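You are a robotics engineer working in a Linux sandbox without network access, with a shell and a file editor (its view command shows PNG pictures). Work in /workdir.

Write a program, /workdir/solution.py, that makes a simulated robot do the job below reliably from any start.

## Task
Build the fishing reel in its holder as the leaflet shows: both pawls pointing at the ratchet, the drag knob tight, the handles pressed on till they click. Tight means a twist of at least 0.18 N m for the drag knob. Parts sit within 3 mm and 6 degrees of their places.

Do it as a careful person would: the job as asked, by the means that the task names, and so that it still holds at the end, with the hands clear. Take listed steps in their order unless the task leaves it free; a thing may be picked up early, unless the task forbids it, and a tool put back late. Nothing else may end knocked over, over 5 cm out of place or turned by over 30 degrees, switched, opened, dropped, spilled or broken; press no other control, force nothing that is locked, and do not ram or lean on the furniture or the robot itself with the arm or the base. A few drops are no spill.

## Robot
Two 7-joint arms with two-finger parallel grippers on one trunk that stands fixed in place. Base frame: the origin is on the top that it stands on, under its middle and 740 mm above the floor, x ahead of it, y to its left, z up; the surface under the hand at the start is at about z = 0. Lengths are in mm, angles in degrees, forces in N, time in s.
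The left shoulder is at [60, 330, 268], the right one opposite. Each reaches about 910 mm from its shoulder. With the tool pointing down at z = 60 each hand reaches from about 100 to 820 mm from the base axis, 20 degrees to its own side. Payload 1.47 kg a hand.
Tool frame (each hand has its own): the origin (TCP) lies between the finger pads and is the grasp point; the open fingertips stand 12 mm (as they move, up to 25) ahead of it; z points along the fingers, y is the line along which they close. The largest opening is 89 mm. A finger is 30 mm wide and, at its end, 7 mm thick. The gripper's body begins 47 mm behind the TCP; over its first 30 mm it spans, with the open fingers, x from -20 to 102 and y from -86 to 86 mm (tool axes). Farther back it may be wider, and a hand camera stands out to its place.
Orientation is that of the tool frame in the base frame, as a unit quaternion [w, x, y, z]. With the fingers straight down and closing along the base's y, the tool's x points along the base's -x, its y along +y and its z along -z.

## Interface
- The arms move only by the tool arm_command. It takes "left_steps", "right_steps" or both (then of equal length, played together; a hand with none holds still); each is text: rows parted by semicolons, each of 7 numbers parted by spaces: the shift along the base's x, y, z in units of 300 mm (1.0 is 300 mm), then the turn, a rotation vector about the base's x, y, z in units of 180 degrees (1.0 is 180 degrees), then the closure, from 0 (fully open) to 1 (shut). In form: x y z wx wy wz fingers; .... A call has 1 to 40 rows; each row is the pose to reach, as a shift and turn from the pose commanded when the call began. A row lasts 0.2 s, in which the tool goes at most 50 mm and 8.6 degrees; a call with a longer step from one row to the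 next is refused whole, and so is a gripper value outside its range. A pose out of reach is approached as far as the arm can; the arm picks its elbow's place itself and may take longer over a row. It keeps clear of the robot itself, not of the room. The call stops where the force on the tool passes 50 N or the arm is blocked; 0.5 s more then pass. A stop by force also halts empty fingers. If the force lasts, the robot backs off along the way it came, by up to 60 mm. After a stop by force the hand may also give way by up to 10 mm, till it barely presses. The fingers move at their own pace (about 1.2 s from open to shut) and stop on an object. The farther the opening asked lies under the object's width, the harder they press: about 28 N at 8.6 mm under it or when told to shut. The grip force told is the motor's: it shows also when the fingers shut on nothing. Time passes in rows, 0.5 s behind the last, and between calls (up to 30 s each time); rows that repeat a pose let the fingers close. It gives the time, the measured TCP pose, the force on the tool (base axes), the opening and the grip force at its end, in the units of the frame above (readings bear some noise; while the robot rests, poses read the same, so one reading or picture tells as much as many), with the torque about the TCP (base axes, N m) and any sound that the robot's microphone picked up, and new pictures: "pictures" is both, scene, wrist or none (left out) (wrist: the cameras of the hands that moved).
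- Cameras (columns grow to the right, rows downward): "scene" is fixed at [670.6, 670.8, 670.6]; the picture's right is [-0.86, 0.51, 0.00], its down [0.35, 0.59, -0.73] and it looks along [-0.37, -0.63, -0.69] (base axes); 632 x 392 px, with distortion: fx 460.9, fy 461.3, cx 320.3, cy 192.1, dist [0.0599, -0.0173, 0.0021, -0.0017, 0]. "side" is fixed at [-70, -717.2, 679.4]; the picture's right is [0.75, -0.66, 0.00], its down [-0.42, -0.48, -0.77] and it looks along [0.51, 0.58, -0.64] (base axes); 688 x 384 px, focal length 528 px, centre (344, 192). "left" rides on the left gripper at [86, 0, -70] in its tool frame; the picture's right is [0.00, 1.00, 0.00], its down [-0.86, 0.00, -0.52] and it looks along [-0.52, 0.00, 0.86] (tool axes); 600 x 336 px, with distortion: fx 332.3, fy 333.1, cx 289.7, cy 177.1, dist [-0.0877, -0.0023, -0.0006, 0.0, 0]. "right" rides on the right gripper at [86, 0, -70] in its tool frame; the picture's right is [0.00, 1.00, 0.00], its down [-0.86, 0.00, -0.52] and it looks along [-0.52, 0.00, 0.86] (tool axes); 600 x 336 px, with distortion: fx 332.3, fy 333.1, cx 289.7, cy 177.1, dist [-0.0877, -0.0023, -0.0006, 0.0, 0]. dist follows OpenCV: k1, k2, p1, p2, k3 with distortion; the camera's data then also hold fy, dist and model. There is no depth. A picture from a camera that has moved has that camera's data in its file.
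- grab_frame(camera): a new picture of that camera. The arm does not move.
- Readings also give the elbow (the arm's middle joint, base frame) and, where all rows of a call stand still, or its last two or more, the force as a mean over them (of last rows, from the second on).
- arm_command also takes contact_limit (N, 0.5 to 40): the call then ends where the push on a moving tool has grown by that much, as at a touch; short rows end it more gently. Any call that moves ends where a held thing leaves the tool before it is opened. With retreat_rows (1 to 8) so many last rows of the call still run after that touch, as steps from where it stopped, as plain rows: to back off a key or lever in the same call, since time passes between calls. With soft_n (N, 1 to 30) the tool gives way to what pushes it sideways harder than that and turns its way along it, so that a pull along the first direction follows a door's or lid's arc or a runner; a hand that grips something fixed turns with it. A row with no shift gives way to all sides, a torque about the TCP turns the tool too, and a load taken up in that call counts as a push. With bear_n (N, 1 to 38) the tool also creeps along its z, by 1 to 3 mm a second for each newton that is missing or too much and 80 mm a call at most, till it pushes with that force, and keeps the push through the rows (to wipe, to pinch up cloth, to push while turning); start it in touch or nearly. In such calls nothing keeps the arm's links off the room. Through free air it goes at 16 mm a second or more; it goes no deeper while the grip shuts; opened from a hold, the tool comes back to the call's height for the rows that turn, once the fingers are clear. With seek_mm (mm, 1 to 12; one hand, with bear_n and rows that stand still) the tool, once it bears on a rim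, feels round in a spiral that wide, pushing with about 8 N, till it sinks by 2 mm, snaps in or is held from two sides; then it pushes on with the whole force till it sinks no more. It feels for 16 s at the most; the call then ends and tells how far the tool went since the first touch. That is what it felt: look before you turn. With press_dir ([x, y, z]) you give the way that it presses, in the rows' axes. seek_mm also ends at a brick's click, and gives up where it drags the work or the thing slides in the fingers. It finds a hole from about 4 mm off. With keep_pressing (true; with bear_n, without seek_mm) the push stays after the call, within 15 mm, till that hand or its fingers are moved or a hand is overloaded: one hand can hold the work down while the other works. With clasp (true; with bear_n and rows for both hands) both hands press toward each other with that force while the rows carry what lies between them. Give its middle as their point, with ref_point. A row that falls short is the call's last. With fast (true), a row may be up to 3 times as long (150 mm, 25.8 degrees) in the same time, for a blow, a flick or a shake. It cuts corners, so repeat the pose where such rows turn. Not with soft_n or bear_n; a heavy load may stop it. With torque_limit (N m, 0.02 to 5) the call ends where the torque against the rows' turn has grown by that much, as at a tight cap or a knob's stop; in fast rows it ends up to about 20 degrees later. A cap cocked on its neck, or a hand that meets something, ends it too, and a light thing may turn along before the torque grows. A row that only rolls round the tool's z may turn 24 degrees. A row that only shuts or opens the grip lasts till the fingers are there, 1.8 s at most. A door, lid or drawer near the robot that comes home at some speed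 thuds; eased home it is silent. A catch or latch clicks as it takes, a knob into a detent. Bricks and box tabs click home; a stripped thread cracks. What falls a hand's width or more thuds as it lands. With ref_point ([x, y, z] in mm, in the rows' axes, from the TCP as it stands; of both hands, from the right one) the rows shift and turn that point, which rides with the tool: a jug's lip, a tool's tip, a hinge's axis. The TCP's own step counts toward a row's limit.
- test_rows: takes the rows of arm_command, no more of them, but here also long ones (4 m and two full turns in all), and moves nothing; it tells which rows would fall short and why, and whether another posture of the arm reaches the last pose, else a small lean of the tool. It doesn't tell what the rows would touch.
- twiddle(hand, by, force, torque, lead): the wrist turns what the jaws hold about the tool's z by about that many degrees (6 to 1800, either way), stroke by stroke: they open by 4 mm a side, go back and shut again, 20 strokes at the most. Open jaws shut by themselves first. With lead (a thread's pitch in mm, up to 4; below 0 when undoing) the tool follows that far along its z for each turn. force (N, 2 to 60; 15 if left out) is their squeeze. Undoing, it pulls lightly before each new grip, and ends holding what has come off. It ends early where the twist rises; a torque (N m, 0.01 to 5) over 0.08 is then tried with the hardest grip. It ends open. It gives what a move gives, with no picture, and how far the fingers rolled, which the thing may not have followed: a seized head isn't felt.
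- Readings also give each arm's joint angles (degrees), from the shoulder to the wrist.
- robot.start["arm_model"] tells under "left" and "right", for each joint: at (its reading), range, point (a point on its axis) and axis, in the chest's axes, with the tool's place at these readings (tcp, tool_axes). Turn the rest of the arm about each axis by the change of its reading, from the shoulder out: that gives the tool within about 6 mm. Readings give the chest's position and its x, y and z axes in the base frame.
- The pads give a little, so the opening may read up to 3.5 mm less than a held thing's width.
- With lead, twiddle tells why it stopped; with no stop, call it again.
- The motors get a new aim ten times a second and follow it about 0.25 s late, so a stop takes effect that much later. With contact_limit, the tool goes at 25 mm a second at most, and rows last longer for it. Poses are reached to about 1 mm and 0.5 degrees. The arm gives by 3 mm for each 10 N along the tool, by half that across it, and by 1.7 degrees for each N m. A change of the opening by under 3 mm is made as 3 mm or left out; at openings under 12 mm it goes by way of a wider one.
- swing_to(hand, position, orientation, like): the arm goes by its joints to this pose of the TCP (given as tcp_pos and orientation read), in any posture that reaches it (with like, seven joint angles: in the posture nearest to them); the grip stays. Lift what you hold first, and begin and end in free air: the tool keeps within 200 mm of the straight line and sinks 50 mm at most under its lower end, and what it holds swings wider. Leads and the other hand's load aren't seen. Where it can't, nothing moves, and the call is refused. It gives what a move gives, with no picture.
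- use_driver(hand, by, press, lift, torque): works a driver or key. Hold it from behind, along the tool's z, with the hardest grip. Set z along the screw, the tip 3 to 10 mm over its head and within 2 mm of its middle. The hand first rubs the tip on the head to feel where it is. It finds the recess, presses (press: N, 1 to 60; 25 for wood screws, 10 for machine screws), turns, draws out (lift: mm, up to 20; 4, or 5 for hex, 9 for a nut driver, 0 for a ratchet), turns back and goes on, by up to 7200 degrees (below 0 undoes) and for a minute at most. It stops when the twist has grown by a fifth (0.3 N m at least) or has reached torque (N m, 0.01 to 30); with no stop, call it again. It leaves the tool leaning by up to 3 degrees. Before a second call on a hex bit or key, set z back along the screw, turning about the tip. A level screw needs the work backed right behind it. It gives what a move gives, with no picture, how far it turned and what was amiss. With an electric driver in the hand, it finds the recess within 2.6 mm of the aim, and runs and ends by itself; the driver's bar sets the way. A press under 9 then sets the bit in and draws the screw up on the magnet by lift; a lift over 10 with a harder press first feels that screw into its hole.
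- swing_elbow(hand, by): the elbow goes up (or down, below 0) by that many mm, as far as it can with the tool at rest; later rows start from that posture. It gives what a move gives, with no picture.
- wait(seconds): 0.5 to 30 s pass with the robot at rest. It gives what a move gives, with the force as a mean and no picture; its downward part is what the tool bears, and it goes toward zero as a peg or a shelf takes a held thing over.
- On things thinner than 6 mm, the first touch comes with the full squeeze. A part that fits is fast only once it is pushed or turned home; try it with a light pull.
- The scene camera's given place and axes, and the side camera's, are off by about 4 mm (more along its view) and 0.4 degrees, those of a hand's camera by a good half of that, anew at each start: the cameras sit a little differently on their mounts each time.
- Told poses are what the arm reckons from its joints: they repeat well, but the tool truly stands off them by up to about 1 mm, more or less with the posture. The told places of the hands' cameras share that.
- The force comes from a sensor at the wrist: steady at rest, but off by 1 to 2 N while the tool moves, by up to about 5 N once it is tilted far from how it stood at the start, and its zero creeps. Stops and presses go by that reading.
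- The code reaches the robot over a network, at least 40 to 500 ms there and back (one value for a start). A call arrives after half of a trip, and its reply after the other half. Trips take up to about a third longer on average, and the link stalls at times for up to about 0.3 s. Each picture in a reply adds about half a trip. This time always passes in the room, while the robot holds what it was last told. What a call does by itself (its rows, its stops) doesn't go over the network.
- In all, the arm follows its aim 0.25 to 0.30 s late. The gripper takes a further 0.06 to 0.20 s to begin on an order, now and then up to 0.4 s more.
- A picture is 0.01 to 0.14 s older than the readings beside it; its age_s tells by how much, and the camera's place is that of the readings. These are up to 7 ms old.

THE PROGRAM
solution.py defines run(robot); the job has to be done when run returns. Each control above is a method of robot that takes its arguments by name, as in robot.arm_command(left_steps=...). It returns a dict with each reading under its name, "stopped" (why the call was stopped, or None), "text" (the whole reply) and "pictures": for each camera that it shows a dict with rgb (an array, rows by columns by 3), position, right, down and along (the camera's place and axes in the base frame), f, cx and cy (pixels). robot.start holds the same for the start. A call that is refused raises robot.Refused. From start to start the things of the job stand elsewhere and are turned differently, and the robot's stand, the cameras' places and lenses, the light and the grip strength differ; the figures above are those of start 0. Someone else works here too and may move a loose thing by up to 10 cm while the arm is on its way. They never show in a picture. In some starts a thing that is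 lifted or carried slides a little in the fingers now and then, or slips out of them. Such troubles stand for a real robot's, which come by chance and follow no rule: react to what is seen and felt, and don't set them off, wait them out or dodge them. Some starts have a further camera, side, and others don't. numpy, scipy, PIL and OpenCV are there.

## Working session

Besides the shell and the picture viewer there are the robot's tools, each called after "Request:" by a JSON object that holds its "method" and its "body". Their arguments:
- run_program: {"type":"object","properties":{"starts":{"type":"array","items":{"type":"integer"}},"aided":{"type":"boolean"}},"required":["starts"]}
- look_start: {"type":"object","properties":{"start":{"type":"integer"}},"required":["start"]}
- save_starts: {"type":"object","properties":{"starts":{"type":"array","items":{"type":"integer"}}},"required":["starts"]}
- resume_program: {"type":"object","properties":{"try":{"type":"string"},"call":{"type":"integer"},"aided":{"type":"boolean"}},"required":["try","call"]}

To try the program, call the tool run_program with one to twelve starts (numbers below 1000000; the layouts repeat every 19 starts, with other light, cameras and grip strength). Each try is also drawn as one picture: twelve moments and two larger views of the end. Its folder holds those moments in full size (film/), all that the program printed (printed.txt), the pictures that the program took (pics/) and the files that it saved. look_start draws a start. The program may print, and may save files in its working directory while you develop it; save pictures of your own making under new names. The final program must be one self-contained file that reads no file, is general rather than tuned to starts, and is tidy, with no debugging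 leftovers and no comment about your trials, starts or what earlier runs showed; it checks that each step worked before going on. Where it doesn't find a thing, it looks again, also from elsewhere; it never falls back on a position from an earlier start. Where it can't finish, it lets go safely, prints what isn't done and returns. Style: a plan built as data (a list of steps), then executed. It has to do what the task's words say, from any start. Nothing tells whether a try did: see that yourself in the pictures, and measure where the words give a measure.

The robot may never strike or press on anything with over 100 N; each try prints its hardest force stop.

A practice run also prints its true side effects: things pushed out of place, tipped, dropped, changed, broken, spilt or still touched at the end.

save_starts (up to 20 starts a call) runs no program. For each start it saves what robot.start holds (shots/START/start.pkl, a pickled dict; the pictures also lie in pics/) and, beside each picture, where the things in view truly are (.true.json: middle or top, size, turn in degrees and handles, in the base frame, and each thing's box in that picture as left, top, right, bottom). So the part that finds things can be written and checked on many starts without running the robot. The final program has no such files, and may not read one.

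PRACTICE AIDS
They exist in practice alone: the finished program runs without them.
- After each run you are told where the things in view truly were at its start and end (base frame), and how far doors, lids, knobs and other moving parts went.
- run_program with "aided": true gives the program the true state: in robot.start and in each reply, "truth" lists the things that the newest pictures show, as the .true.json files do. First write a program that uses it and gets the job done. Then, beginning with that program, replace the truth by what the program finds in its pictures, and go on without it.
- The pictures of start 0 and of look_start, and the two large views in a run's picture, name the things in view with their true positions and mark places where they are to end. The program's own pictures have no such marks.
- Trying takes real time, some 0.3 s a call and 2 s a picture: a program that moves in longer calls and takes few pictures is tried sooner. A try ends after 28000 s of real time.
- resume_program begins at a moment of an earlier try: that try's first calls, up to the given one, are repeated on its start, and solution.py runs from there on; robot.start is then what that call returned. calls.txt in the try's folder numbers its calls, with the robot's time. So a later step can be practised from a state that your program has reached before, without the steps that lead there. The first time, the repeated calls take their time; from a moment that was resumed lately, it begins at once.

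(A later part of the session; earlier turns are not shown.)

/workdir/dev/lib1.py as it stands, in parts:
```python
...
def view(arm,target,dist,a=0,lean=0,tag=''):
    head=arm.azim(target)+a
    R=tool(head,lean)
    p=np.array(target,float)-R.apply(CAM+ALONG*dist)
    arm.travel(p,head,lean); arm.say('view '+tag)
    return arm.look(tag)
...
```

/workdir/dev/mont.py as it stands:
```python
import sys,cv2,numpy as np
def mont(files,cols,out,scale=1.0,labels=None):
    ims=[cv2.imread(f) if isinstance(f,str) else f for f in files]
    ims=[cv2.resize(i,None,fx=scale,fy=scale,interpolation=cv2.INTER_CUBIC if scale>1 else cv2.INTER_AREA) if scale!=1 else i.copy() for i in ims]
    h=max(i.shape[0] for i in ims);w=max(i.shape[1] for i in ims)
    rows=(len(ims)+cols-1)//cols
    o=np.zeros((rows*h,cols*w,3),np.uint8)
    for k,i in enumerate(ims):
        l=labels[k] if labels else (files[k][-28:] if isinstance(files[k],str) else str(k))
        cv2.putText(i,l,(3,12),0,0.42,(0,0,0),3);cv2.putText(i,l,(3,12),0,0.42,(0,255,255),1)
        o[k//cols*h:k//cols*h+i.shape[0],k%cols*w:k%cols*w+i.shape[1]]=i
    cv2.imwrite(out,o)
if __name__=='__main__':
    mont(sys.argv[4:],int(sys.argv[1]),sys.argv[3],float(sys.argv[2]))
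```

```bash
cd /workdir; D=$(ls -d runs/* | tail -1); ls $D; cat $D/printed.txt | sed 's/ F .* J / J /' | cut -c1-200
```

```text
calls.txt
film
film.png
pics
printed.txt
shots.pkl
solution.py
[-5.37384855e+00  3.75851939e+02  2.78200000e+02 -1.74740743e+02
 -1.14591406e-01] [2.65857974e+01 4.94036891e+02 2.59600000e+02 1.53528794e+02
 1.14591406e-01]
[0, 0, -5] err [0.5 0.3 0.5] [13.6, -2.4, 29.4, 133.9, 1.5, 48.2, -58.1] [0.0, 0.642, 0.767, 0.0]
[0, 0, -5] err [ 0.4  0.  -0.2] [13.6, -1.8, 29.4, 134.3, 1.2, 47.3, -57.8] [0.0, 0.642, 0.767, 0.0]
[0, 0, -5] err [0.5 0.2 0.4] [13.6, -1.2, 29.4, 134.7, 0.8, 46.4, -57.6] [0.0, 0.642, 0.767, 0.0]
[0, 0, -5] err [0.5 0.1 0.3] [13.6, -0.6, 29.4, 134.9, 0.4, 45.6, -57.3] [0.0, 0.642, 0.767, 0.0]
[0, 0, -5] err [0.7 0.1 0.3] [13.6, 0.1, 29.4, 135.2, -0.1, 44.7, -56.9] [0.0, 0.642, 0.767, 0.0]
[0, 0, -5] err [ 0.4 -0.1  0.5] [13.7, 0.7, 29.4, 135.6, -0.5, 43.9, -56.6] [0.0, 0.642, 0.767, 0.0]
[0, 0, 5] err [ 0.5 -0.1  0.4] [13.7, 0.0, 29.4, 135.3, 0.0, 44.7, -57.0] [0.0, 0.642, 0.767, 0.0]
[0, 0, 5] err [0.3 0.3 1. ] [13.7, -0.6, 29.4, 134.9, 0.4, 45.6, -57.2] [0.0, 0.642, 0.767, 0.0]
[0, 0, 5] err [0.4 0.3 0.4] [13.7, -1.2, 29.4, 134.6, 0.8, 46.4, -57.6] [0.0, 0.642, 0.767, 0.0]
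[0, 0, 5] err [0.1 0.2 0.2] [13.7, -1.8, 29.3, 134.3, 1.2, 47.3, -57.8] [0.0, 0.642, 0.767, 0.0]
[0, 0, 5] err [0.2 0.4 0.4] [13.7, -2.4, 29.3, 133.9, 1.5, 48.1, -58.1] [0.0, 0.642, 0.767, 0.0]
[0, 0, 5] err [ 0.7 -0.3  0.4] [13.7, -3.0, 29.2, 133.5, 1.9, 49.1, -58.5] [0.0, 0.642, 0.767, 0.0]
[0, 0, -1] err [ 0.8 -0.2  0.3] [13.7, -2.8, 29.2, 133.6, 1.8, 48.9, -58.4] [0.0, 0.642, 0.767, 0.0]
[0, 0, -1] err [ 0.7 -0.3  0.5] [13.7, -2.7, 29.2, 133.7, 1.7, 48.7, -58.4] [0.0, 0.642, 0.767, 0.0]
[0, 0, -1] err [ 0.8 -0.2  0.2] [13.7, -2.6, 29.2, 133.8, 1.7, 48.5, -58.3] [0.0, 0.642, 0.767, 0.0]
[0, 0, -1] err [ 1.  -0.4  0.1] [13.7, -2.5, 29.2, 133.8, 1.6, 48.3, -58.3] [0.0, 0.642, 0.767, 0.0]
[0, 0, -1] err [ 0.9 -0.2  0.3] [13.7, -2.4, 29.2, 133.9, 1.5, 48.2, -58.2] [0.0, 0.642, 0.767, 0.0]
[0, 0, -1] err [ 0.5 -0.3  0.2] [13.7, -2.3, 29.2, 134.0, 1.5, 48.0, -58.2] [0.0, 0.642, 0.767, 0.0]
[0, 0, -0.5] err [ 0.6 -0.3  0.9] [13.7, -2.3, 29.2, 134.0, 1.5, 48.0, -58.2] [0.0, 0.642, 0.767, 0.0]
[0, 0, -0.5] err [ 0.5 -0.3  0.1] [13.7, -2.1, 29.2, 134.1, 1.4, 47.8, -58.1] [0.0, 0.642, 0.767, 0.0]
[0, 0, -0.5] err [ 0.6 -0.2  0.7] [13.7, -2.1, 29.2, 134.1, 1.4, 47.8, -58.1] [0.0, 0.642, 0.767, 0.0]
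[0, 0, -0.5] err [ 0.8 -0.4  0.1] [13.7, -2.0, 29.2, 134.2, 1.3, 47.6, -58.1] [0.0, 0.642, 0.767, 0.0]
[0, 0, -0.5] err [ 0.9 -0.3  0.8] [13.7, -2.0, 29.2, 134.1, 1.3, 47.6, -58.1] [0.0, 0.642, 0.767, 0.0]
[0, 0, -0.5] err [ 0.5 -0.4  0. ] [13.7, -1.9, 29.2, 134.2, 1.2, 47.4, -58.0] [0.0, 0.642, 0.767, 0.0]
[0.3, 0, 0] err [ 0.3 -0.3  0.1] [13.7, -1.9, 29.2, 134.2, 1.2, 47.4, -58.0] [0.0, 0.642, 0.767, 0.0]
[0.3, 0, 0] err [ 0.  -0.3  0.1] [13.7, -1.9, 29.2, 134.2, 1.2, 47.4, -58.0] [0.0, 0.642, 0.767, 0.0]
[0.3, 0, 0] err [-0.3 -0.3  0.1] [13.7, -1.9, 29.2, 134.2, 1.2, 47.4, -58.0] [0.0, 0.642, 0.767, 0.0]
[0.3, 0, 0] err [1.  0.6 0. ] [13.7, -1.6, 29.2, 133.9, 1.1, 47.5, -57.9] [0.0, 0.642, 0.767, 0.0]
[0.3, 0, 0] err [0.6 0.5 0. ] [13.7, -1.6, 29.2, 133.9, 1.1, 47.5, -57.9] [0.0, 0.642, 0.767, 0.0]
[0.3, 0, 0] err [0.3 0.5 0. ] [13.7, -1.6, 29.2, 133.9, 1.1, 47.5, -57.9] [0.0, 0.642, 0.767, 0.0]
[0.3, 0, 0] err [-0.   0.5  0. ] [13.7, -1.6, 29.2, 133.9, 1.1, 47.5, -57.9] [0.0, 0.642, 0.767, 0.0]
[0.3, 0, 0] err [0.7 0.2 0.2] [13.6, -1.5, 29.2, 133.8, 1.0, 47.5, -57.9] [0.0, 0.642, 0.767, 0.0]
[0, 0.3, 0] err [ 0.7 -0.1  0.1] [13.6, -1.5, 29.2, 133.8, 1.0, 47.5, -57.9] [0.0, 0.642, 0.767, 0.0]
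[0, 0.3, 0] err [ 0.7 -0.4  0.1] [13.6, -1.5, 29.2, 133.8, 1.0, 47.5, -57.9] [0.0, 0.642, 0.767, 0.0]
[0, 0.3, 0] err [0.7 0.3 0. ] [13.7, -1.3, 29.2, 133.7, 0.9, 47.5, -57.8] [0.0, 0.642, 0.767, 0.0]
[0, 0.3, 0] err [ 0.7 -0.2 -0.1] [13.7, -1.3, 29.2, 133.7, 0.9, 47.5, -57.8] [0.0, 0.642, 0.767, 0.0]
[0, 0.3, 0] err [ 0.7 -0.4 -0.1] [13.7, -1.3, 29.2, 133.7, 0.9, 47.5, -57.8] [0.0, 0.642, 0.767, 0.0]
[0, 0.3, 0] err [ 0.7 -0.8 -0.1] [13.7, -1.3, 29.2, 133.7, 0.9, 47.5, -57.8] [0.0, 0.642, 0.767, 0.0]
[0, 0.3, 0] err [0.2 0.2 0.1] [13.8, -1.3, 29.3, 133.6, 0.8, 47.5, -57.6] [0.0, 0.642, 0.767, 0.0]
[0, 0.3, 0] err [ 0.2 -0.2  0.1] [13.8, -1.3, 29.3, 133.6, 0.8, 47.5, -57.6] [0.0, 0.642, 0.767, 0.0]
[0.3, 0, 2] err [0.5 0.  0.3] [13.7, -1.4, 29.2, 133.3, 0.9, 47.9, -57.7] [0.0, 0.642, 0.767, 0.0]
[0, 0, -2] err [ 0.5 -0.1  0.2] [13.7, -1.2, 29.3, 133.5, 0.8, 47.6, -57.6] [0.0, 0.642, 0.767, 0.0]
[0.3, 0, 2] err [0.5 0.1 0.4] [13.8, -1.4, 29.2, 133.3, 0.9, 47.9, -57.7] [0.0, 0.642, 0.767, 0.0]
[0, 0, -2] err [0.3 0.1 0.3] [13.8, -1.1, 29.2, 133.4, 0.7, 47.6, -57.6] [0.0, 0.642, 0.767, 0.0]
[0.3, 0, 2] err [-0.1  0.   0.6] [13.8, -1.4, 29.2, 133.3, 0.9, 47.9, -57.7] [0.0, 0.642, 0.767, 0.0]
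[0, 0, -2] err [-0.1  0.1  0.1] [13.8, -1.2, 29.2, 133.5, 0.8, 47.6, -57.6] [0.0, 0.642, 0.767, 0.0]
[0.3, 0, 2] err [0.9 0.1 0.5] [13.7, -1.3, 29.2, 133.2, 0.8, 47.9, -57.7] [0.0, 0.642, 0.767, 0.0]
[0, 0, -2] err [0.7 0.  0.3] [13.7, -1.0, 29.2, 133.3, 0.7, 47.6, -57.6] [0.0, 0.642, 0.767, 0.0]
[0.3, 0, 2] err [ 0.5 -0.1  0.2] [13.7, -1.3, 29.2, 133.2, 0.8, 47.9, -57.7] [0.0, 0.642, 0.767, 0.0]
[0, 0, -2] err [0.5 0.2 0. ] [13.7, -0.9, 29.2, 133.3, 0.6, 47.6, -57.6] [0.0, 0.642, 0.767, 0.0]
[0, 0.3, 2] err [ 0.6 -0.3  0.1] [13.7, -1.2, 29.2, 133.1, 0.8, 47.9, -57.7] [0.0, 0.642, 0.767, 0.0]
[0, 0, -2] err [ 0.5 -0.1 -0.1] [13.8, -0.9, 29.2, 133.3, 0.6, 47.5, -57.6] [0.0, 0.642, 0.767, 0.0]
[0, 0.3, 2] err [0.4 0.3 0.3] [13.8, -1.1, 29.2, 133.0, 0.7, 47.9, -57.5] [0.0, 0.642, 0.767, 0.0]
[0, 0, -2] err [0.4 0.2 0. ] [13.8, -0.8, 29.2, 133.2, 0.5, 47.6, -57.4] [0.0, 0.642, 0.767, 0.0]
[0, 0.3, 2] err [ 0.4 -0.1  0.3] [13.8, -1.1, 29.2, 133.1, 0.7, 47.9, -57.6] [0.0, 0.642, 0.767, 0.0]
[0, 0, -2] err [ 0.3 -0.3  0.1] [13.8, -0.9, 29.2, 133.2, 0.6, 47.6, -57.5] [0.0, 0.642, 0.767, 0.0]
[0, 0.3, 2] err [0.3 0.5 0.3] [13.9, -1.0, 29.2, 132.9, 0.6, 47.9, -57.4] [0.0, 0.642, 0.767, 0.0]
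[0, 0, -2] err [0.5 0.5 0.1] [13.9, -0.8, 29.2, 133.1, 0.5, 47.6, -57.3] [0.0, 0.642, 0.767, 0.0]
[0, 0.3, 2] err [0.4 0.  0.4] [13.9, -1.0, 29.2, 132.9, 0.6, 47.9, -57.4] [0.0, 0.642, 0.767, 0.0]
[0, 0, -2] err [0.7 0.1 0. ] [13.9, -0.8, 29.2, 133.1, 0.5, 47.6, -57.3] [0.0, 0.642, 0.767, 0.0]
[0, 0, 3] err [0.4 0.  0.4] [13.9, -1.1, 29.2, 132.9, 0.7, 48.1, -57.5] [0.0, 0.642, 0.767, 0.0]
[0, 0, -3] err [0.6 0.2 0.9] [13.9, -0.8, 29.2, 133.0, 0.5, 47.7, -57.4] [0.0, 0.642, 0.767, 0.0]
[0, 0, 3] err [0.4 0.  0.2] [13.9, -1.2, 29.2, 132.9, 0.7, 48.1, -57.5] [0.0, 0.642, 0.767, 0.0]
[0, 0, -3] err [0.3 0.  0.1] [13.9, -0.8, 29.2, 133.1, 0.5, 47.6, -57.3] [0.0, 0.642, 0.767, 0.0]
[0, 0, 3] err [0.3 0.  0.5] [13.9, -1.2, 29.2, 132.9, 0.8, 48.1, -57.6] [0.0, 0.642, 0.767, 0.0]
[0, 0, -3] err [0.5 0.2 0. ] [13.9, -0.8, 29.2, 133.1, 0.5, 47.6, -57.3] [0.0, 0.642, 0.767, 0.0]
[0, 0, 3] err [0.3 0.  0.5] [13.9, -1.2, 29.1, 132.9, 0.8, 48.1, -57.5] [0.0, 0.642, 0.767, 0.0]
[0, 0, -3] err [0.3 0.  0.1] [13.9, -0.8, 29.2, 133.1, 0.5, 47.6, -57.3] [0.0, 0.642, 0.767, 0.0]
view holder t 89.0 right p [393.8 -17.6 139.4] q [-0.001, 0.93, 0.366, 0.0] J [15.7, 4.8, 27.7, 127.5, -2.9, 48.3, 2.3] stop 
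view holder t 91.5 right p [403.3 -44.  139.2] q [0.001, 0.998, -0.059, -0.002] J [15.8, 2.8, 24.1, 129.6, -1.4, 48.1, 47.7] stop 
view holder t 94.1 right p [387.8 -67.4 138. ] q [0.0, 0.878, -0.478, 0.001] J [15.5, -2.4, 23.2, 135.4, 1.2, 46.7, 95.0] stop 
view holder t 96.6 right p [360.1 -71.6 139.2] q [0.0, -0.595, 0.803, 0.0] J [14.3, -7.5, 26.2, 140.1, 4.6, 46.8, 144.1] stop 
view holder t 103.6 right p [368.7  -6.9 139.2] q [-0.002, 0.688, 0.726, 0.0] J [21.4, 2.7, 25.0, 129.8, -1.2, 47.7, -46.0] stop 
view holder t 106.1 right p [343.9 -20.8 139.1] q [0.001, 0.316, 0.949, 0.003] J [21.9, -2.9, 25.4, 135.8, 1.8, 46.5, -97.1] stop 
view holder t 108.6 right p [337.8 -47.4 138.5] q [0.002, -0.113, 0.994, -0.002] J [23.9, -7.1, 21.6, 140.1, 3.3, 46.5, -149.9] stop 
view holder t 110.5 right p [406.1 -30.8 167.9] q [-0.267, -0.111, 0.957, -0.029] J [20.3, 25.5, 17.6, 94.3, 5.3, 89.8, -156.4] stop 
view holder t 115.4 right p [343.4 -66.1 167. ] q [-0.099, 0.897, 0.353, 0.248] J [10.8, -31.3, 41.6, 162.3, 56.8, 17.8, -40.4] stop 
view knob t 122.0 right p [ 479.8 -249.9   59.9] q [0.0, -0.34, 0.94, -0.002] J [-90.1, -52.1, 97.2, 132.2, 63.4, 60.8, 107.5] stop 
view knob t 124.7 right p [ 467.9 -245.9   60.2] q [-0.001, 0.765, -0.644, -0.003] J [-88.9, -41.8, 99.5, 135.3, 56.1, 52.9, 52.0] stop 
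view knob t 131.1 right p [ 472.3 -272.9   60.3] q [-0.001, 0.643, 0.766, -0.001] J [-113.1, -14.1, 122.2, 138.9, 20.8, 35.5, -107.4] stop 
view knob t 133.8 right p [ 483.1 -263.7   59.5] q [-0.002, 0.175, 0.985, -0.001] J [-123.8, -13.7, 133.5, 136.6, 17.1, 35.4, -163.5] stop 
view knob t 135.7 right p [ 504.7 -271.8   45.5] q [-0.26, 0.168, 0.95, 0.045] J [-152.8, -36.8, 150.3, 102.0, 26.9, 78.0, -175.3] stop 
view handle t 137.8 right p [ 472.  -416.1   58.2] q [-0.002, 0.352, 0.936, 0.005] J [-141.9, -13.0, 130.8, 138.2, 18.4, 34.7, -164.5] stop 
view handle t 140.5 right p [ 460.  -420.6   57.6] q [-0.001, 0.77, 0.638, -0.002] J [-130.6, -14.3, 119.4, 140.2, 22.0, 34.9, -108.2] stop 
view handle t 144.0 right p [ 448.5 -404.1   58.1] q [0.0, 0.995, -0.095, 0.001] J [-110.1, -25.4, 101.7, 141.8, 40.7, 40.1, -29.5] stop 
view handle t 147.5 right p [ 464.5 -393.6   57.4] q [-0.001, -0.639, 0.769, -0.001] J [-107.5, -44.6, 97.9, 136.5, 58.8, 54.2, 50.3] stop 
view handle t 150.2 right p [ 475.2 -402.1   58.3] q [0.001, -0.166, 0.986, -0.001] J [-109.5, -54.0, 96.0, 133.4, 65.5, 62.2, 106.1] stop 
view handle t 152.2 right p [ 497.1 -395.7   42.7] q [-0.264, -0.16, 0.95, -0.045] J [-127.1, -67.3, 106.7, 101.6, 43.0, 86.9, 124.5] stop 
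view frame t 164.5 left p [248.7 140.8 117.5] q [-0.003, 0.616, 0.788, 0.001] J [8.6, -39.1, 39.8, 163.8, 30.4, 52.6, 125.7] stop 
view frame t 167.2 left p [261.3 137.7 117.7] q [0.0, 0.929, 0.37, -0.003] J [18.1, -31.9, 27.7, 162.8, 19.7, 47.8, 72.1] stop 
view frame t 170.7 left p [260.5 120.5 117.6] q [0.001, 0.919, -0.394, -0.001] J [34.9, -26.5, 12.1, 161.3, 7.9, 45.0, -6.3] stop 
view frame t 174.2 left p [243.1 120.1 117.4] q [0.0, -0.373, 0.928, 0.0] J [52.3, -28.9, -3.7, 163.5, -2.5, 45.4, -85.5] stop 
view frame t 176.9 left p [240.1 132.6 117.7] q [0.0, 0.141, 0.99, -0.002] J [62.2, -33.2, -16.5, 165.4, -12.0, 47.1, -139.7] stop 
view frame t 178.8 left p [288.1 118.5 110.6] q [-0.264, 0.138, 0.954, 0.04] J [67.1, 4.6, -31.5, 132.8, 12.2, 73.5, -168.0] stop 
view pawl t 181.0 left p [425.6 238.8  44.1] q [-0.266, -0.11, 0.957, -0.031] J [35.1, 25.2, -28.7, 119.9, 22.7, 70.2, -175.3] stop 
view pawl t 182.9 left p [401.6 232.9  57.5] q [0.001, -0.116, 0.993, 0.0] J [46.5, -2.5, -31.0, 152.3, -2.7, 29.8, -148.8] stop 
view pawl t 185.6 left p [393.5 243.   58. ] q [-0.002, -0.593, 0.805, -0.002] J [41.1, -4.6, -27.2, 154.4, -3.7, 29.6, -90.1] stop 
view pawl t 189.1 left p [375.8 233.8  57.7] q [0.001, 0.989, -0.147, -0.001] J [32.9, -6.8, -16.7, 157.1, -3.7, 29.5, 2.7] stop 
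view pawl t 192.6 left p [384.9 217.3  57.5] q [0.001, 0.802, 0.597, -0.001] J [26.3, -4.1, -7.3, 154.5, -0.8, 29.6, 93.0] stop 
view pawl t 195.4 left p [398.5 219.7  57.9] q [0.001, 0.4, 0.916, 0.0] J [22.5, -2.1, -4.5, 152.2, -0.2, 29.9, 151.1] stop 
view board t 205.0 left p [511.9 165.8  78. ] q [-0.269, -0.064, 0.961, -0.017] J [5.3, 36.2, 11.5, 92.4, 5.4, 80.9, -158.2] stop 
view board t 206.9 left p [477.  161.3  88.8] q [0.002, -0.068, 0.998, -0.001] J [10.0, 8.6, 12.1, 132.0, -2.8, 39.4, -148.1] stop 
view board t 209.6 left p [475.4 164.3  88.6] q [0.001, -0.556, 0.831, 0.0] J [14.3, 8.2, 7.5, 132.4, -1.9, 39.4, -89.1] stop 
view board t 213.1 left p [470.7 161.4  88.9] q [0.002, 0.981, -0.191, 0.001] J [20.6, 7.5, 1.6, 133.1, 0.0, 39.2, 0.1] stop 
view board t 216.6 left p [473.1 157.9  89.2] q [0.0, 0.83, 0.557, 0.001] J [27.1, 8.1, -4.5, 132.3, 0.8, 39.5, 89.8] stop 
view board t 219.3 left p [475.9 159.2  89.2] q [0.001, 0.439, 0.898, 0.0] J [31.3, 8.5, -9.0, 131.9, 2.1, 39.6, 148.6] stop 
```

```bash
cd /workdir; python3 - <<'E'
import cv2,glob,sys,pickle
sys.path.insert(0,'dev')
from mont import mont
S=pickle.load(open('runs/006_start4/shots.pkl','rb'))
ims=[s['pic']['rgb'][:,110:470,::-1].copy() for s in S]
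mont(ims[:20],5,'dev/a.png',1,[s['tag'] for s in S[:20]])
mont(ims[20:],5,'dev/b.png',1,[s['tag'] for s in S[20:]])
print([[t['centre'] for t in s['truth'] if t['name']=='drag knob'] for s in S])
E
```

```text
[[[470.0, -259.0, 8.0]], [[470.0, -259.0, 8.0]], [[470.0, -259.0, 8.0]], [[470.0, -259.0, 8.0]], [[470.0, -259.0, 8.0]], [[470.0, -259.0, 8.0]], [[470.0, -259.0, 8.0]], [[470.0, -259.0, 8.0]], [[470.0, -259.0, 8.0]], [[405.0, -233.0, 8.0]], [[405.0, -233.0, 8.0]], [[405.0, -233.0, 8.0]], [[405.0, -233.0, 8.0]], [[405.0, -233.0, 8.0]], [[405.0, -233.0, 8.0]], [[405.0, -233.0, 8.0]], [[405.0, -233.0, 8.0]], [[405.0, -233.0, 8.0]], [[405.0, -233.0, 8.0]], [[405.0, -233.0, 8.0]], [[405.0, -233.0, 8.0]], [[405.0, -233.0, 8.0]], [[405.0, -233.0, 8.0]], [[405.0, -233.0, 8.0]], [[405.0, -233.0, 8.0]], [[405.0, -233.0, 8.0]], [[405.0, -233.0, 8.0]], [[405.0, -233.0, 8.0]], [[405.0, -233.0, 8.0]], [[405.0, -233.0, 8.0]], [[405.0, -233.0, 8.0]], [[405.0, -233.0, 8.0]], [[405.0, -233.0, 8.0]], [[405.0, -233.0, 8.0]], [[405.0, -233.0, 8.0]], [[405.0, -233.0, 8.0]], [[405.0, -233.0, 8.0]], [[405.0, -233.0, 8.0]]]
```

View /workdir/dev/a.png

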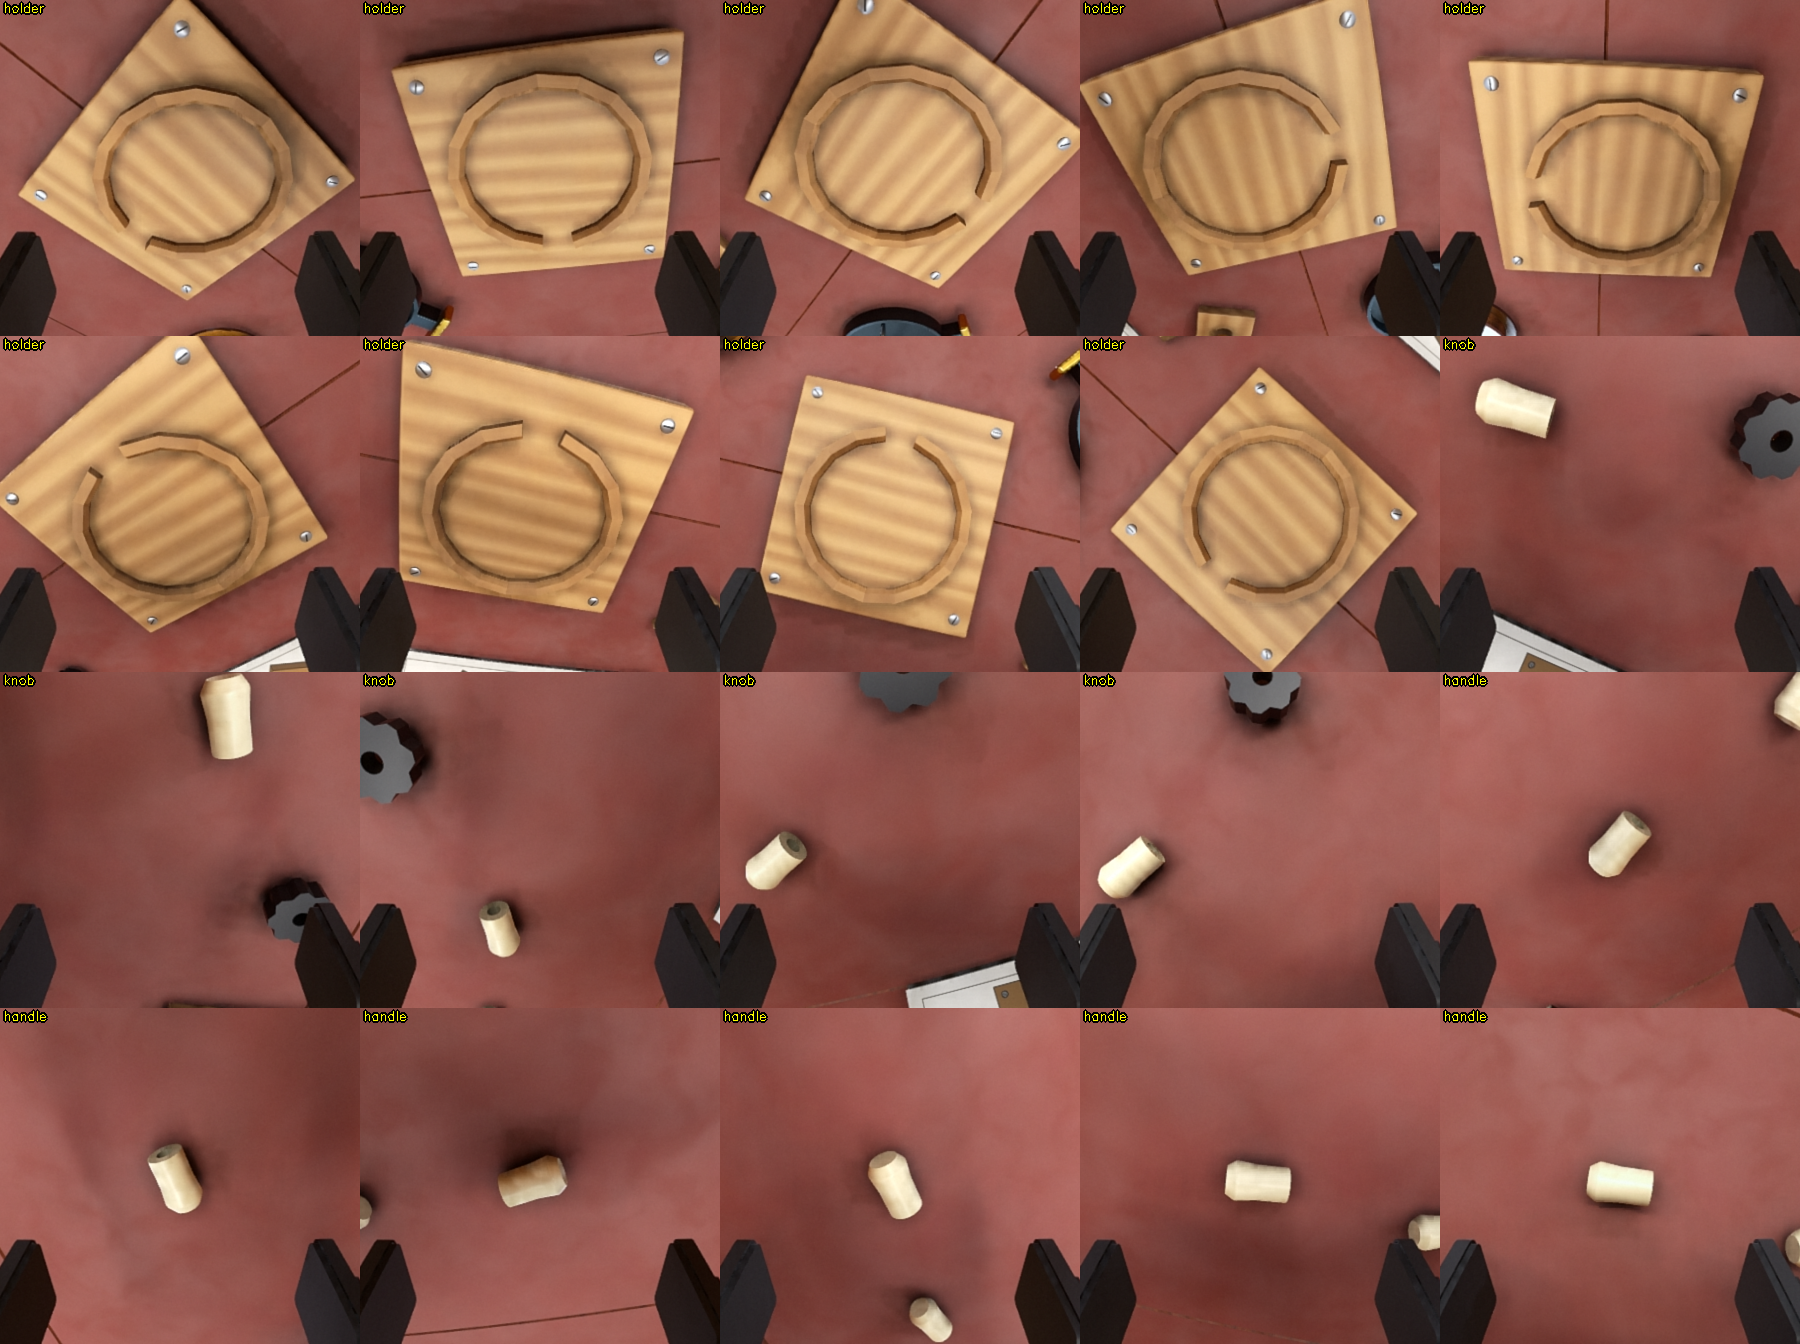

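View /workdir/dev/b.png

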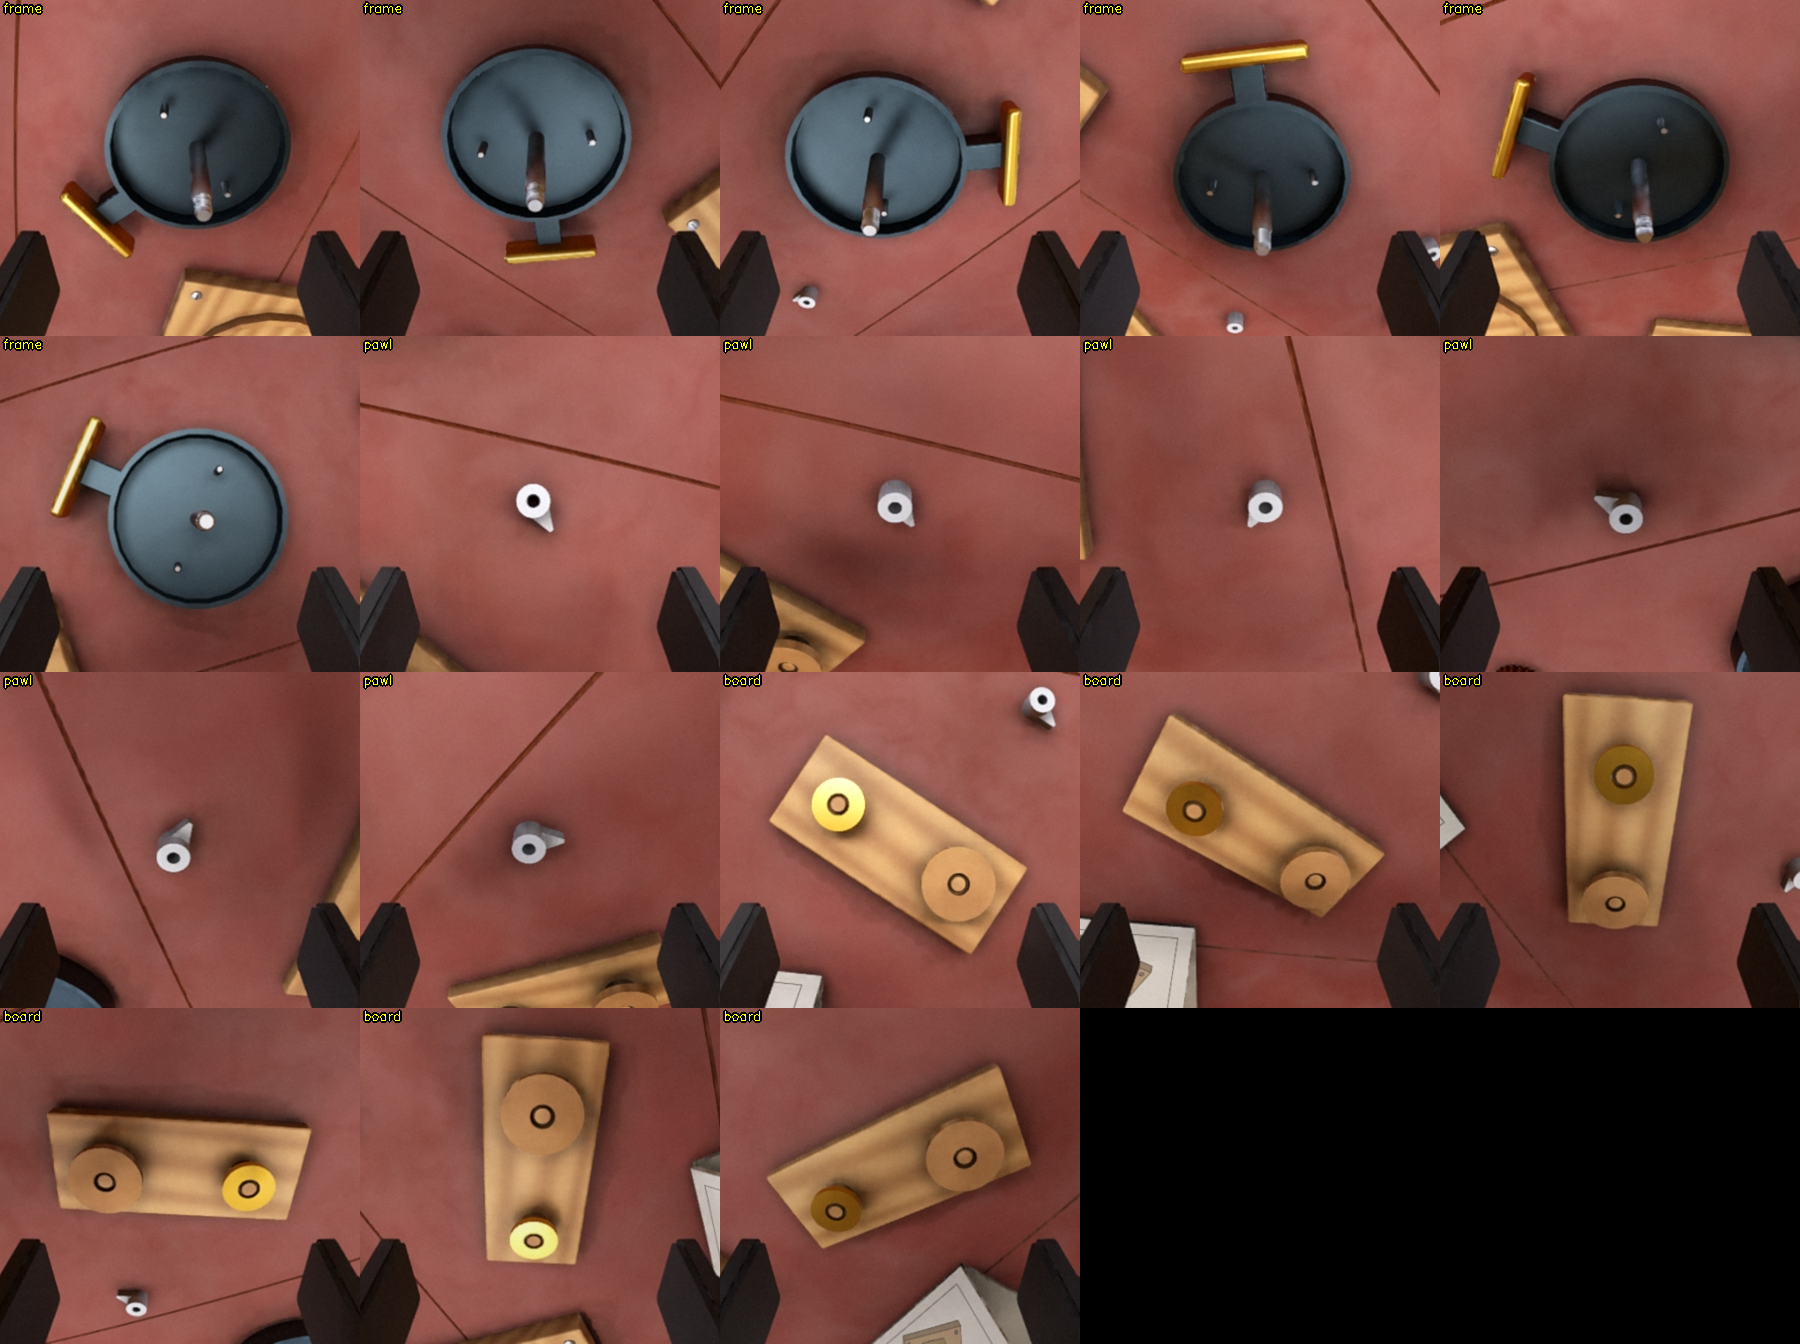

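View /workdir/runs/006_start4/film.png

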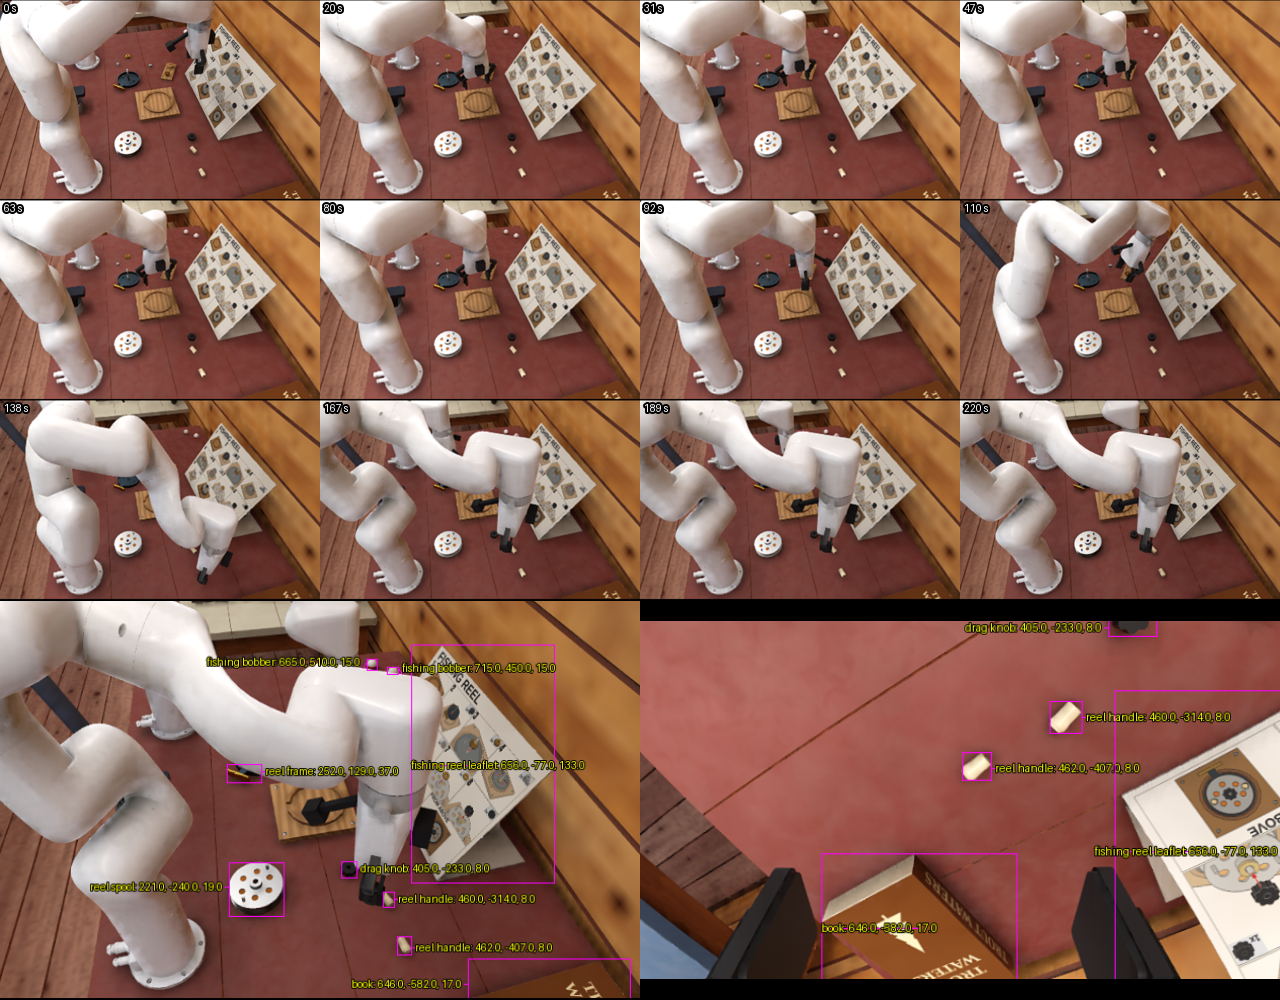

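```bash
cd /workdir; cat > dev/vis0.py <<'E'
import numpy as np, cv2
from scipy.spatial.transform import Rotation as Rot
from scipy.ndimage import gaussian_filter1d
def pose(xyz=(0,0,0),R=None):
    T=np.eye(4);T[:3,3]=xyz
    if R is not None:T[:3,:3]=R
    return T
def rotv(v): return Rot.from_rotvec(v,degrees=True).as_matrix()
def apply(T,P): return P@T[:3,:3].T+T[:3,3]
inv=np.linalg.inv
class View:
    def __init__(s,pic,mount=np.eye(4)):
        s.rgb=pic['rgb'];s.img=pic['rgb'].astype(np.float32)
        R=Rot.from_matrix(np.c_[pic['right'],pic['down'],pic['along']]).as_matrix()
        s.told=pose(pic['position'],R);s.T=s.told@mount
        s.f=np.array([pic['f'],pic.get('fy',pic['f'])]);s.c=np.array([pic['cx'],pic['cy']]);s.dist=np.array(pic.get('dist',[0]*5),float)
    def project(s,P,T=None):
        T=s.T if T is None else T
        Q=(P-T[:3,3])@T[:3,:3]
        z=np.maximum(Q[...,2],1e-3);x=Q[...,0]/z;y=Q[...,1]/z
        r2=np.minimum(x*x+y*y,2.0);k1,k2,p1,p2,k3=s.dist
        g=1+r2*(k1+r2*(k2+r2*k3))
        return np.stack([x*g+2*p1*x*y+p2*(r2+2*x*x),y*g+p1*(r2+2*y*y)+2*p2*x*y],-1)*s.f+s.c
    def sample(s,uv,img=None):
        uv=uv.astype(np.float32)
        return cv2.remap(s.img if img is None else img,uv[...,0],uv[...,1],cv2.INTER_LINEAR,borderMode=cv2.BORDER_REPLICATE)
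    def ortho(s,c,z,half,res,yaw=0):
        g=np.arange(-half,half+1e-6,res);X,Y=np.meshgrid(g,-g)
        P=apply(pose([c[0],c[1],z],rotv([0,0,yaw])),np.stack([X,Y,0*X],-1))
        uv=s.project(P).astype(np.float32)
        return cv2.remap(s.rgb,uv[...,0],uv[...,1],cv2.INTER_CUBIC)
def ring(cx,cy,r,z,step):
    n=int(np.clip(round(6.283*round(r)/step),12,96));a=(np.arange(n)+.5)*2*np.pi/n
    return np.c_[cx+r*np.cos(a),cy+r*np.sin(a),np.full(n,z)],np.c_[-np.sin(a),np.cos(a),0*a]
def line(a,b,step):
    a=np.array(a,float);b=np.array(b,float);L=np.linalg.norm(b-a);n=int(np.clip(round(round(L)/step),1,30))
    t=(np.arange(n)+.5)/n
    return a+t[:,None]*(b-a),np.tile((b-a)/L,(n,1))
class Shape:
    def __init__(s,lathes=(),prisms=(),rings=(),lines=(),step=1.5):
        s.lathes=[(x,y,np.array(p,float)) for x,y,p in lathes];s.prisms=[(np.array(p,float),a,b) for p,a,b in prisms];s.rings=rings;s.lines=lines;s.step=step
    def edges(s,eye):
        E=[ring(*r,s.step) for r in s.rings]+[line(a,b,s.step) for a,b in s.lines]
        for x,y,p in s.lathes:
            E+=[ring(x,y,r,z,s.step) for r,z in p]
            d=np.hypot(eye[0]-x,eye[1]-y);az=np.arctan2(eye[1]-y,eye[0]-x)
            for (r0,z0),(r1,z1) in zip(p,p[1:]):
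                if round(z1-z0)<2: continue
                c=np.clip((r0+(r1-r0)/(z1-z0)*(eye[2]-z0))/d,-1,1)
                for a in (az+np.arccos(c),az-np.arccos(c)):
                    E.append(line([x+r0*np.cos(a),y+r0*np.sin(a),z0],[x+r1*np.cos(a),y+r1*np.sin(a),z1],s.step))
        for p,z0,z1 in s.prisms:
            for a,b in zip(p,np.roll(p,-1,0)):
                E+=[line([*a,z],[*b,z],s.step) for z in (z0,z1)]
        return np.vstack([e[0] for e in E]),np.vstack([e[1] for e in E])
    def inside(s,P,m=0.25):
        o=np.zeros(P.shape[:-1],bool);z=P[...,2]
        for x,y,p in s.lathes:
            o|=(z>p[0,1]-m)&(z<p[-1,1]-m)&(np.hypot(P[...,0]-x,P[...,1]-y)<np.interp(z+m,p[:,1],p[:,0])-m)
        for p,z0,z1 in s.prisms:
            k=(z>z0-m)&(z<z1-m)&(np.abs(P[...,:2]-(p.max(0)+p.min(0))/2)<(p.max(0)-p.min(0))/2).all(-1)
            lo=p.min(0)-1;im=np.zeros(tuple(np.ceil((p.max(0)-lo+1)*8).astype(int)[::-1]),np.uint8)
            cv2.fillPoly(im,[np.round((p-lo)*8).astype(np.int32)],1);im=cv2.erode(im,np.ones((5,5)))
            ij=np.round((P[k][:,:2]-lo)*8).astype(int);k[k]=im[ij[:,1],ij[:,0]]>0;o|=k
        return o
MARCH=np.r_[np.arange(0.8,20,0.6),np.arange(20,130,2.0)]
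def visible(view,P,things):
    d=view.T[:3,3]-P;d/=np.linalg.norm(d,axis=1)[:,None]
    Q=P[:,None]+d[:,None]*MARCH[None,:,None];ok=np.ones(len(P),bool)
    for sh,T in things: ok&=~sh.inside(apply(inv(T),Q)).any(1)
    uv=view.project(P);h,w=view.img.shape[:2]
    return ok&(uv[:,0]>3)&(uv[:,0]<w-4)&(uv[:,1]>3)&(uv[:,1]<h-4)
def find_edges(view,P,Tn,reach):
    uv=view.project(P);t=view.project(P+0.1*Tn)-uv;t/=np.linalg.norm(t,axis=1)[:,None]+1e-9
    n=np.c_[-t[:,1],t[:,0]];s=np.arange(-reach-2,reach+2.01,0.5)
    prof=sum(view.sample(uv[:,None]+s[None,:,None]*n[:,None]+k*t[:,None]) for k in (-1,0,1))/3
    g=np.linalg.norm(gaussian_filter1d(prof,1.3,axis=1,order=1,mode='nearest'),axis=2)*2
    pk=np.zeros_like(g);pk[:,1:-1]=np.where((g[:,1:-1]>=g[:,:-2])&(g[:,1:-1]>g[:,2:]),g[:,1:-1],0)
    pk[:,np.abs(s)>reach]=0
    i=np.clip(np.argmax(np.sqrt(pk)*np.exp(-0.5*(s/(0.6*reach))**2),1),1,len(s)-2);k=np.arange(len(P))
    a,b,c=g[k,i-1],g[k,i],g[k,i+1]
    off=s[i]+0.5*np.clip(0.5*(a-c)/np.minimum(a-2*b+c,-1e-6),-1,1)
    return uv+off[:,None]*n,n,pk[k,i]
def draw(view,things,occl=(),scale=4,pad=14,crop=True):
    im=cv2.resize(view.rgb[...,::-1],None,fx=scale,fy=scale,interpolation=cv2.INTER_CUBIC);U=[]
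    for sh,T in things:
        P,_=sh.edges(apply(inv(T),view.T[:3,3]));P=apply(T,P);P=P[visible(view,P,list(things)+list(occl))]
        uv=view.project(P);U.append(uv)
        for u in uv: cv2.circle(im,tuple(np.round((u+.5)*scale-.5).astype(int)),1,(0,255,0),-1)
    U=np.vstack(U)
    if not crop or not len(U): return im
    lo=np.maximum((U.min(0)-pad)*scale,0).astype(int);hi=((U.max(0)+pad)*scale).astype(int)
    return im[lo[1]:hi[1],lo[0]:hi[0]]
def bundle(pics,build,par,sig,mount=None,reaches=(8,5,3,2,2,1.5,1.5),verbose=True,viewsig=0):
    """par: dict of numbers; build(par)->[(shape,T)]; m0..m5 camera mount"""
    par=dict(par);sig=dict(sig)
    for i in range(6):
        par.setdefault('m%d'%i,0 if mount is None else mount[i])
        if mount is None: sig.setdefault('m%d'%i,2.5 if i<3 else 0.25)
    if viewsig:
        for j in range(len(pics)):
            for c in 'xyz': par['v%d%s'%(j,c)]=0;sig['v%d%s'%(j,c)]=viewsig
    keys=list(sig);x0=np.array([par[k] for k in keys],float);x=x0.copy();S=np.array([sig[k] for k in keys],float)
    V=[View(p) for p in pics]
    def setup(x):
        q=dict(par);q.update(zip(keys,x));M=pose([q['m0'],q['m1'],q['m2']],rotv([q['m3'],q['m4'],q['m5']]))
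        for j,v in enumerate(V): v.T=pose([q.get('v%d%s'%(j,c),0) for c in 'xyz'])@v.told@M
        return q,build(q)
    def pts(v,th):
        E=[(sh.edges(apply(inv(T),v.T[:3,3])),T) for sh,T in th]
        return np.vstack([apply(T,e[0]) for e,T in E]),np.vstack([e[1]@T[:3,:3].T for e,T in E])
    for reach in reaches:
        q,th=setup(x);obs=[]
        for v in V:
            P,Tn=pts(v,th);k=visible(v,P,th);u,n,g=find_edges(v,P[k],Tn[k],reach);obs.append((k,u,n,g))
        def res(x):
            q,th=setup(x);return np.concatenate([((v.project(pts(v,th)[0][k])-u)*n).sum(1) for v,(k,u,n,g) in zip(V,obs)])
        r=res(x);g=np.concatenate([o[3] for o in obs]);J=[]
        for i in range(len(x)):
            try: J.append((res(x+1e-4*np.eye(len(x))[i])-r)/1e-4)
            except IndexError: J.append(-(res(x-1e-4*np.eye(len(x))[i])-r)/1e-4)
        J=np.array(J).T;dx=np.zeros(len(x))
        for it in range(8):
            e=r+J@dx;w=np.clip((g-3)/12,0,1)/(1+(e/(0.2*reach))**2)
            H=J.T@(J*w[:,None])+np.diag(1/S**2);dx=np.linalg.solve(H,-J.T@(w*r)-(x-x0)/S**2)
        x=x+dx
    q,th=setup(x);sd=np.sqrt(np.diag(inv(H)))
    if verbose:
        print('n',len(r),'inl',np.mean((np.abs(e)<.7)&(g>5)).round(2),'med',np.median(np.abs(e[g>8])).round(3))
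        print('  '+', '.join('%s %.2f(%.2f)'%(k,a,b) for k,a,b in zip(keys,x,sd) if k[0]!='v' or verbose>1))
    return q,V,th
def box(x0,x1,y0,y1): return [(x0,y0),(x1,y0),(x1,y1),(x0,y1)]
def place(q,pre=''): return pose([q[pre+'x'],q[pre+'y'],q.get(pre+'z',0)],rotv([0,0,q.get(pre+'yaw',0)]))
E
python3 - <<'E'
import sys,pickle;sys.path.insert(0,'dev')
from vis0 import *
from mont import mont
S=pickle.load(open('runs/006_start4/shots.pkl','rb'))
def grid(im,half,res):
    im=im[...,::-1].copy();n=im.shape[0]
    for t in range(-int(half)//10*10,int(half)+1,10):
        k=int(round((t+half)/res))
        cv2.line(im,(k,0),(k,6),(255,255,255),1);cv2.line(im,(0,k),(6,k),(255,255,255),1)
        cv2.putText(im,str(t),(k-10,18),0,0.3,(255,255,255),1);cv2.putText(im,str(-t),(8,k+3),0,0.3,(255,255,255),1)
    return im
a=grid(View(S[7]['pic']).ortho([370,-40],14,100,0.22),100,.22)
b=grid(View(S[25]['pic']).ortho([252,129],14,90,0.2,-39),90,.2)
mont([a,b],2,'dev/a.png')
E
```

```text
(no output)
```

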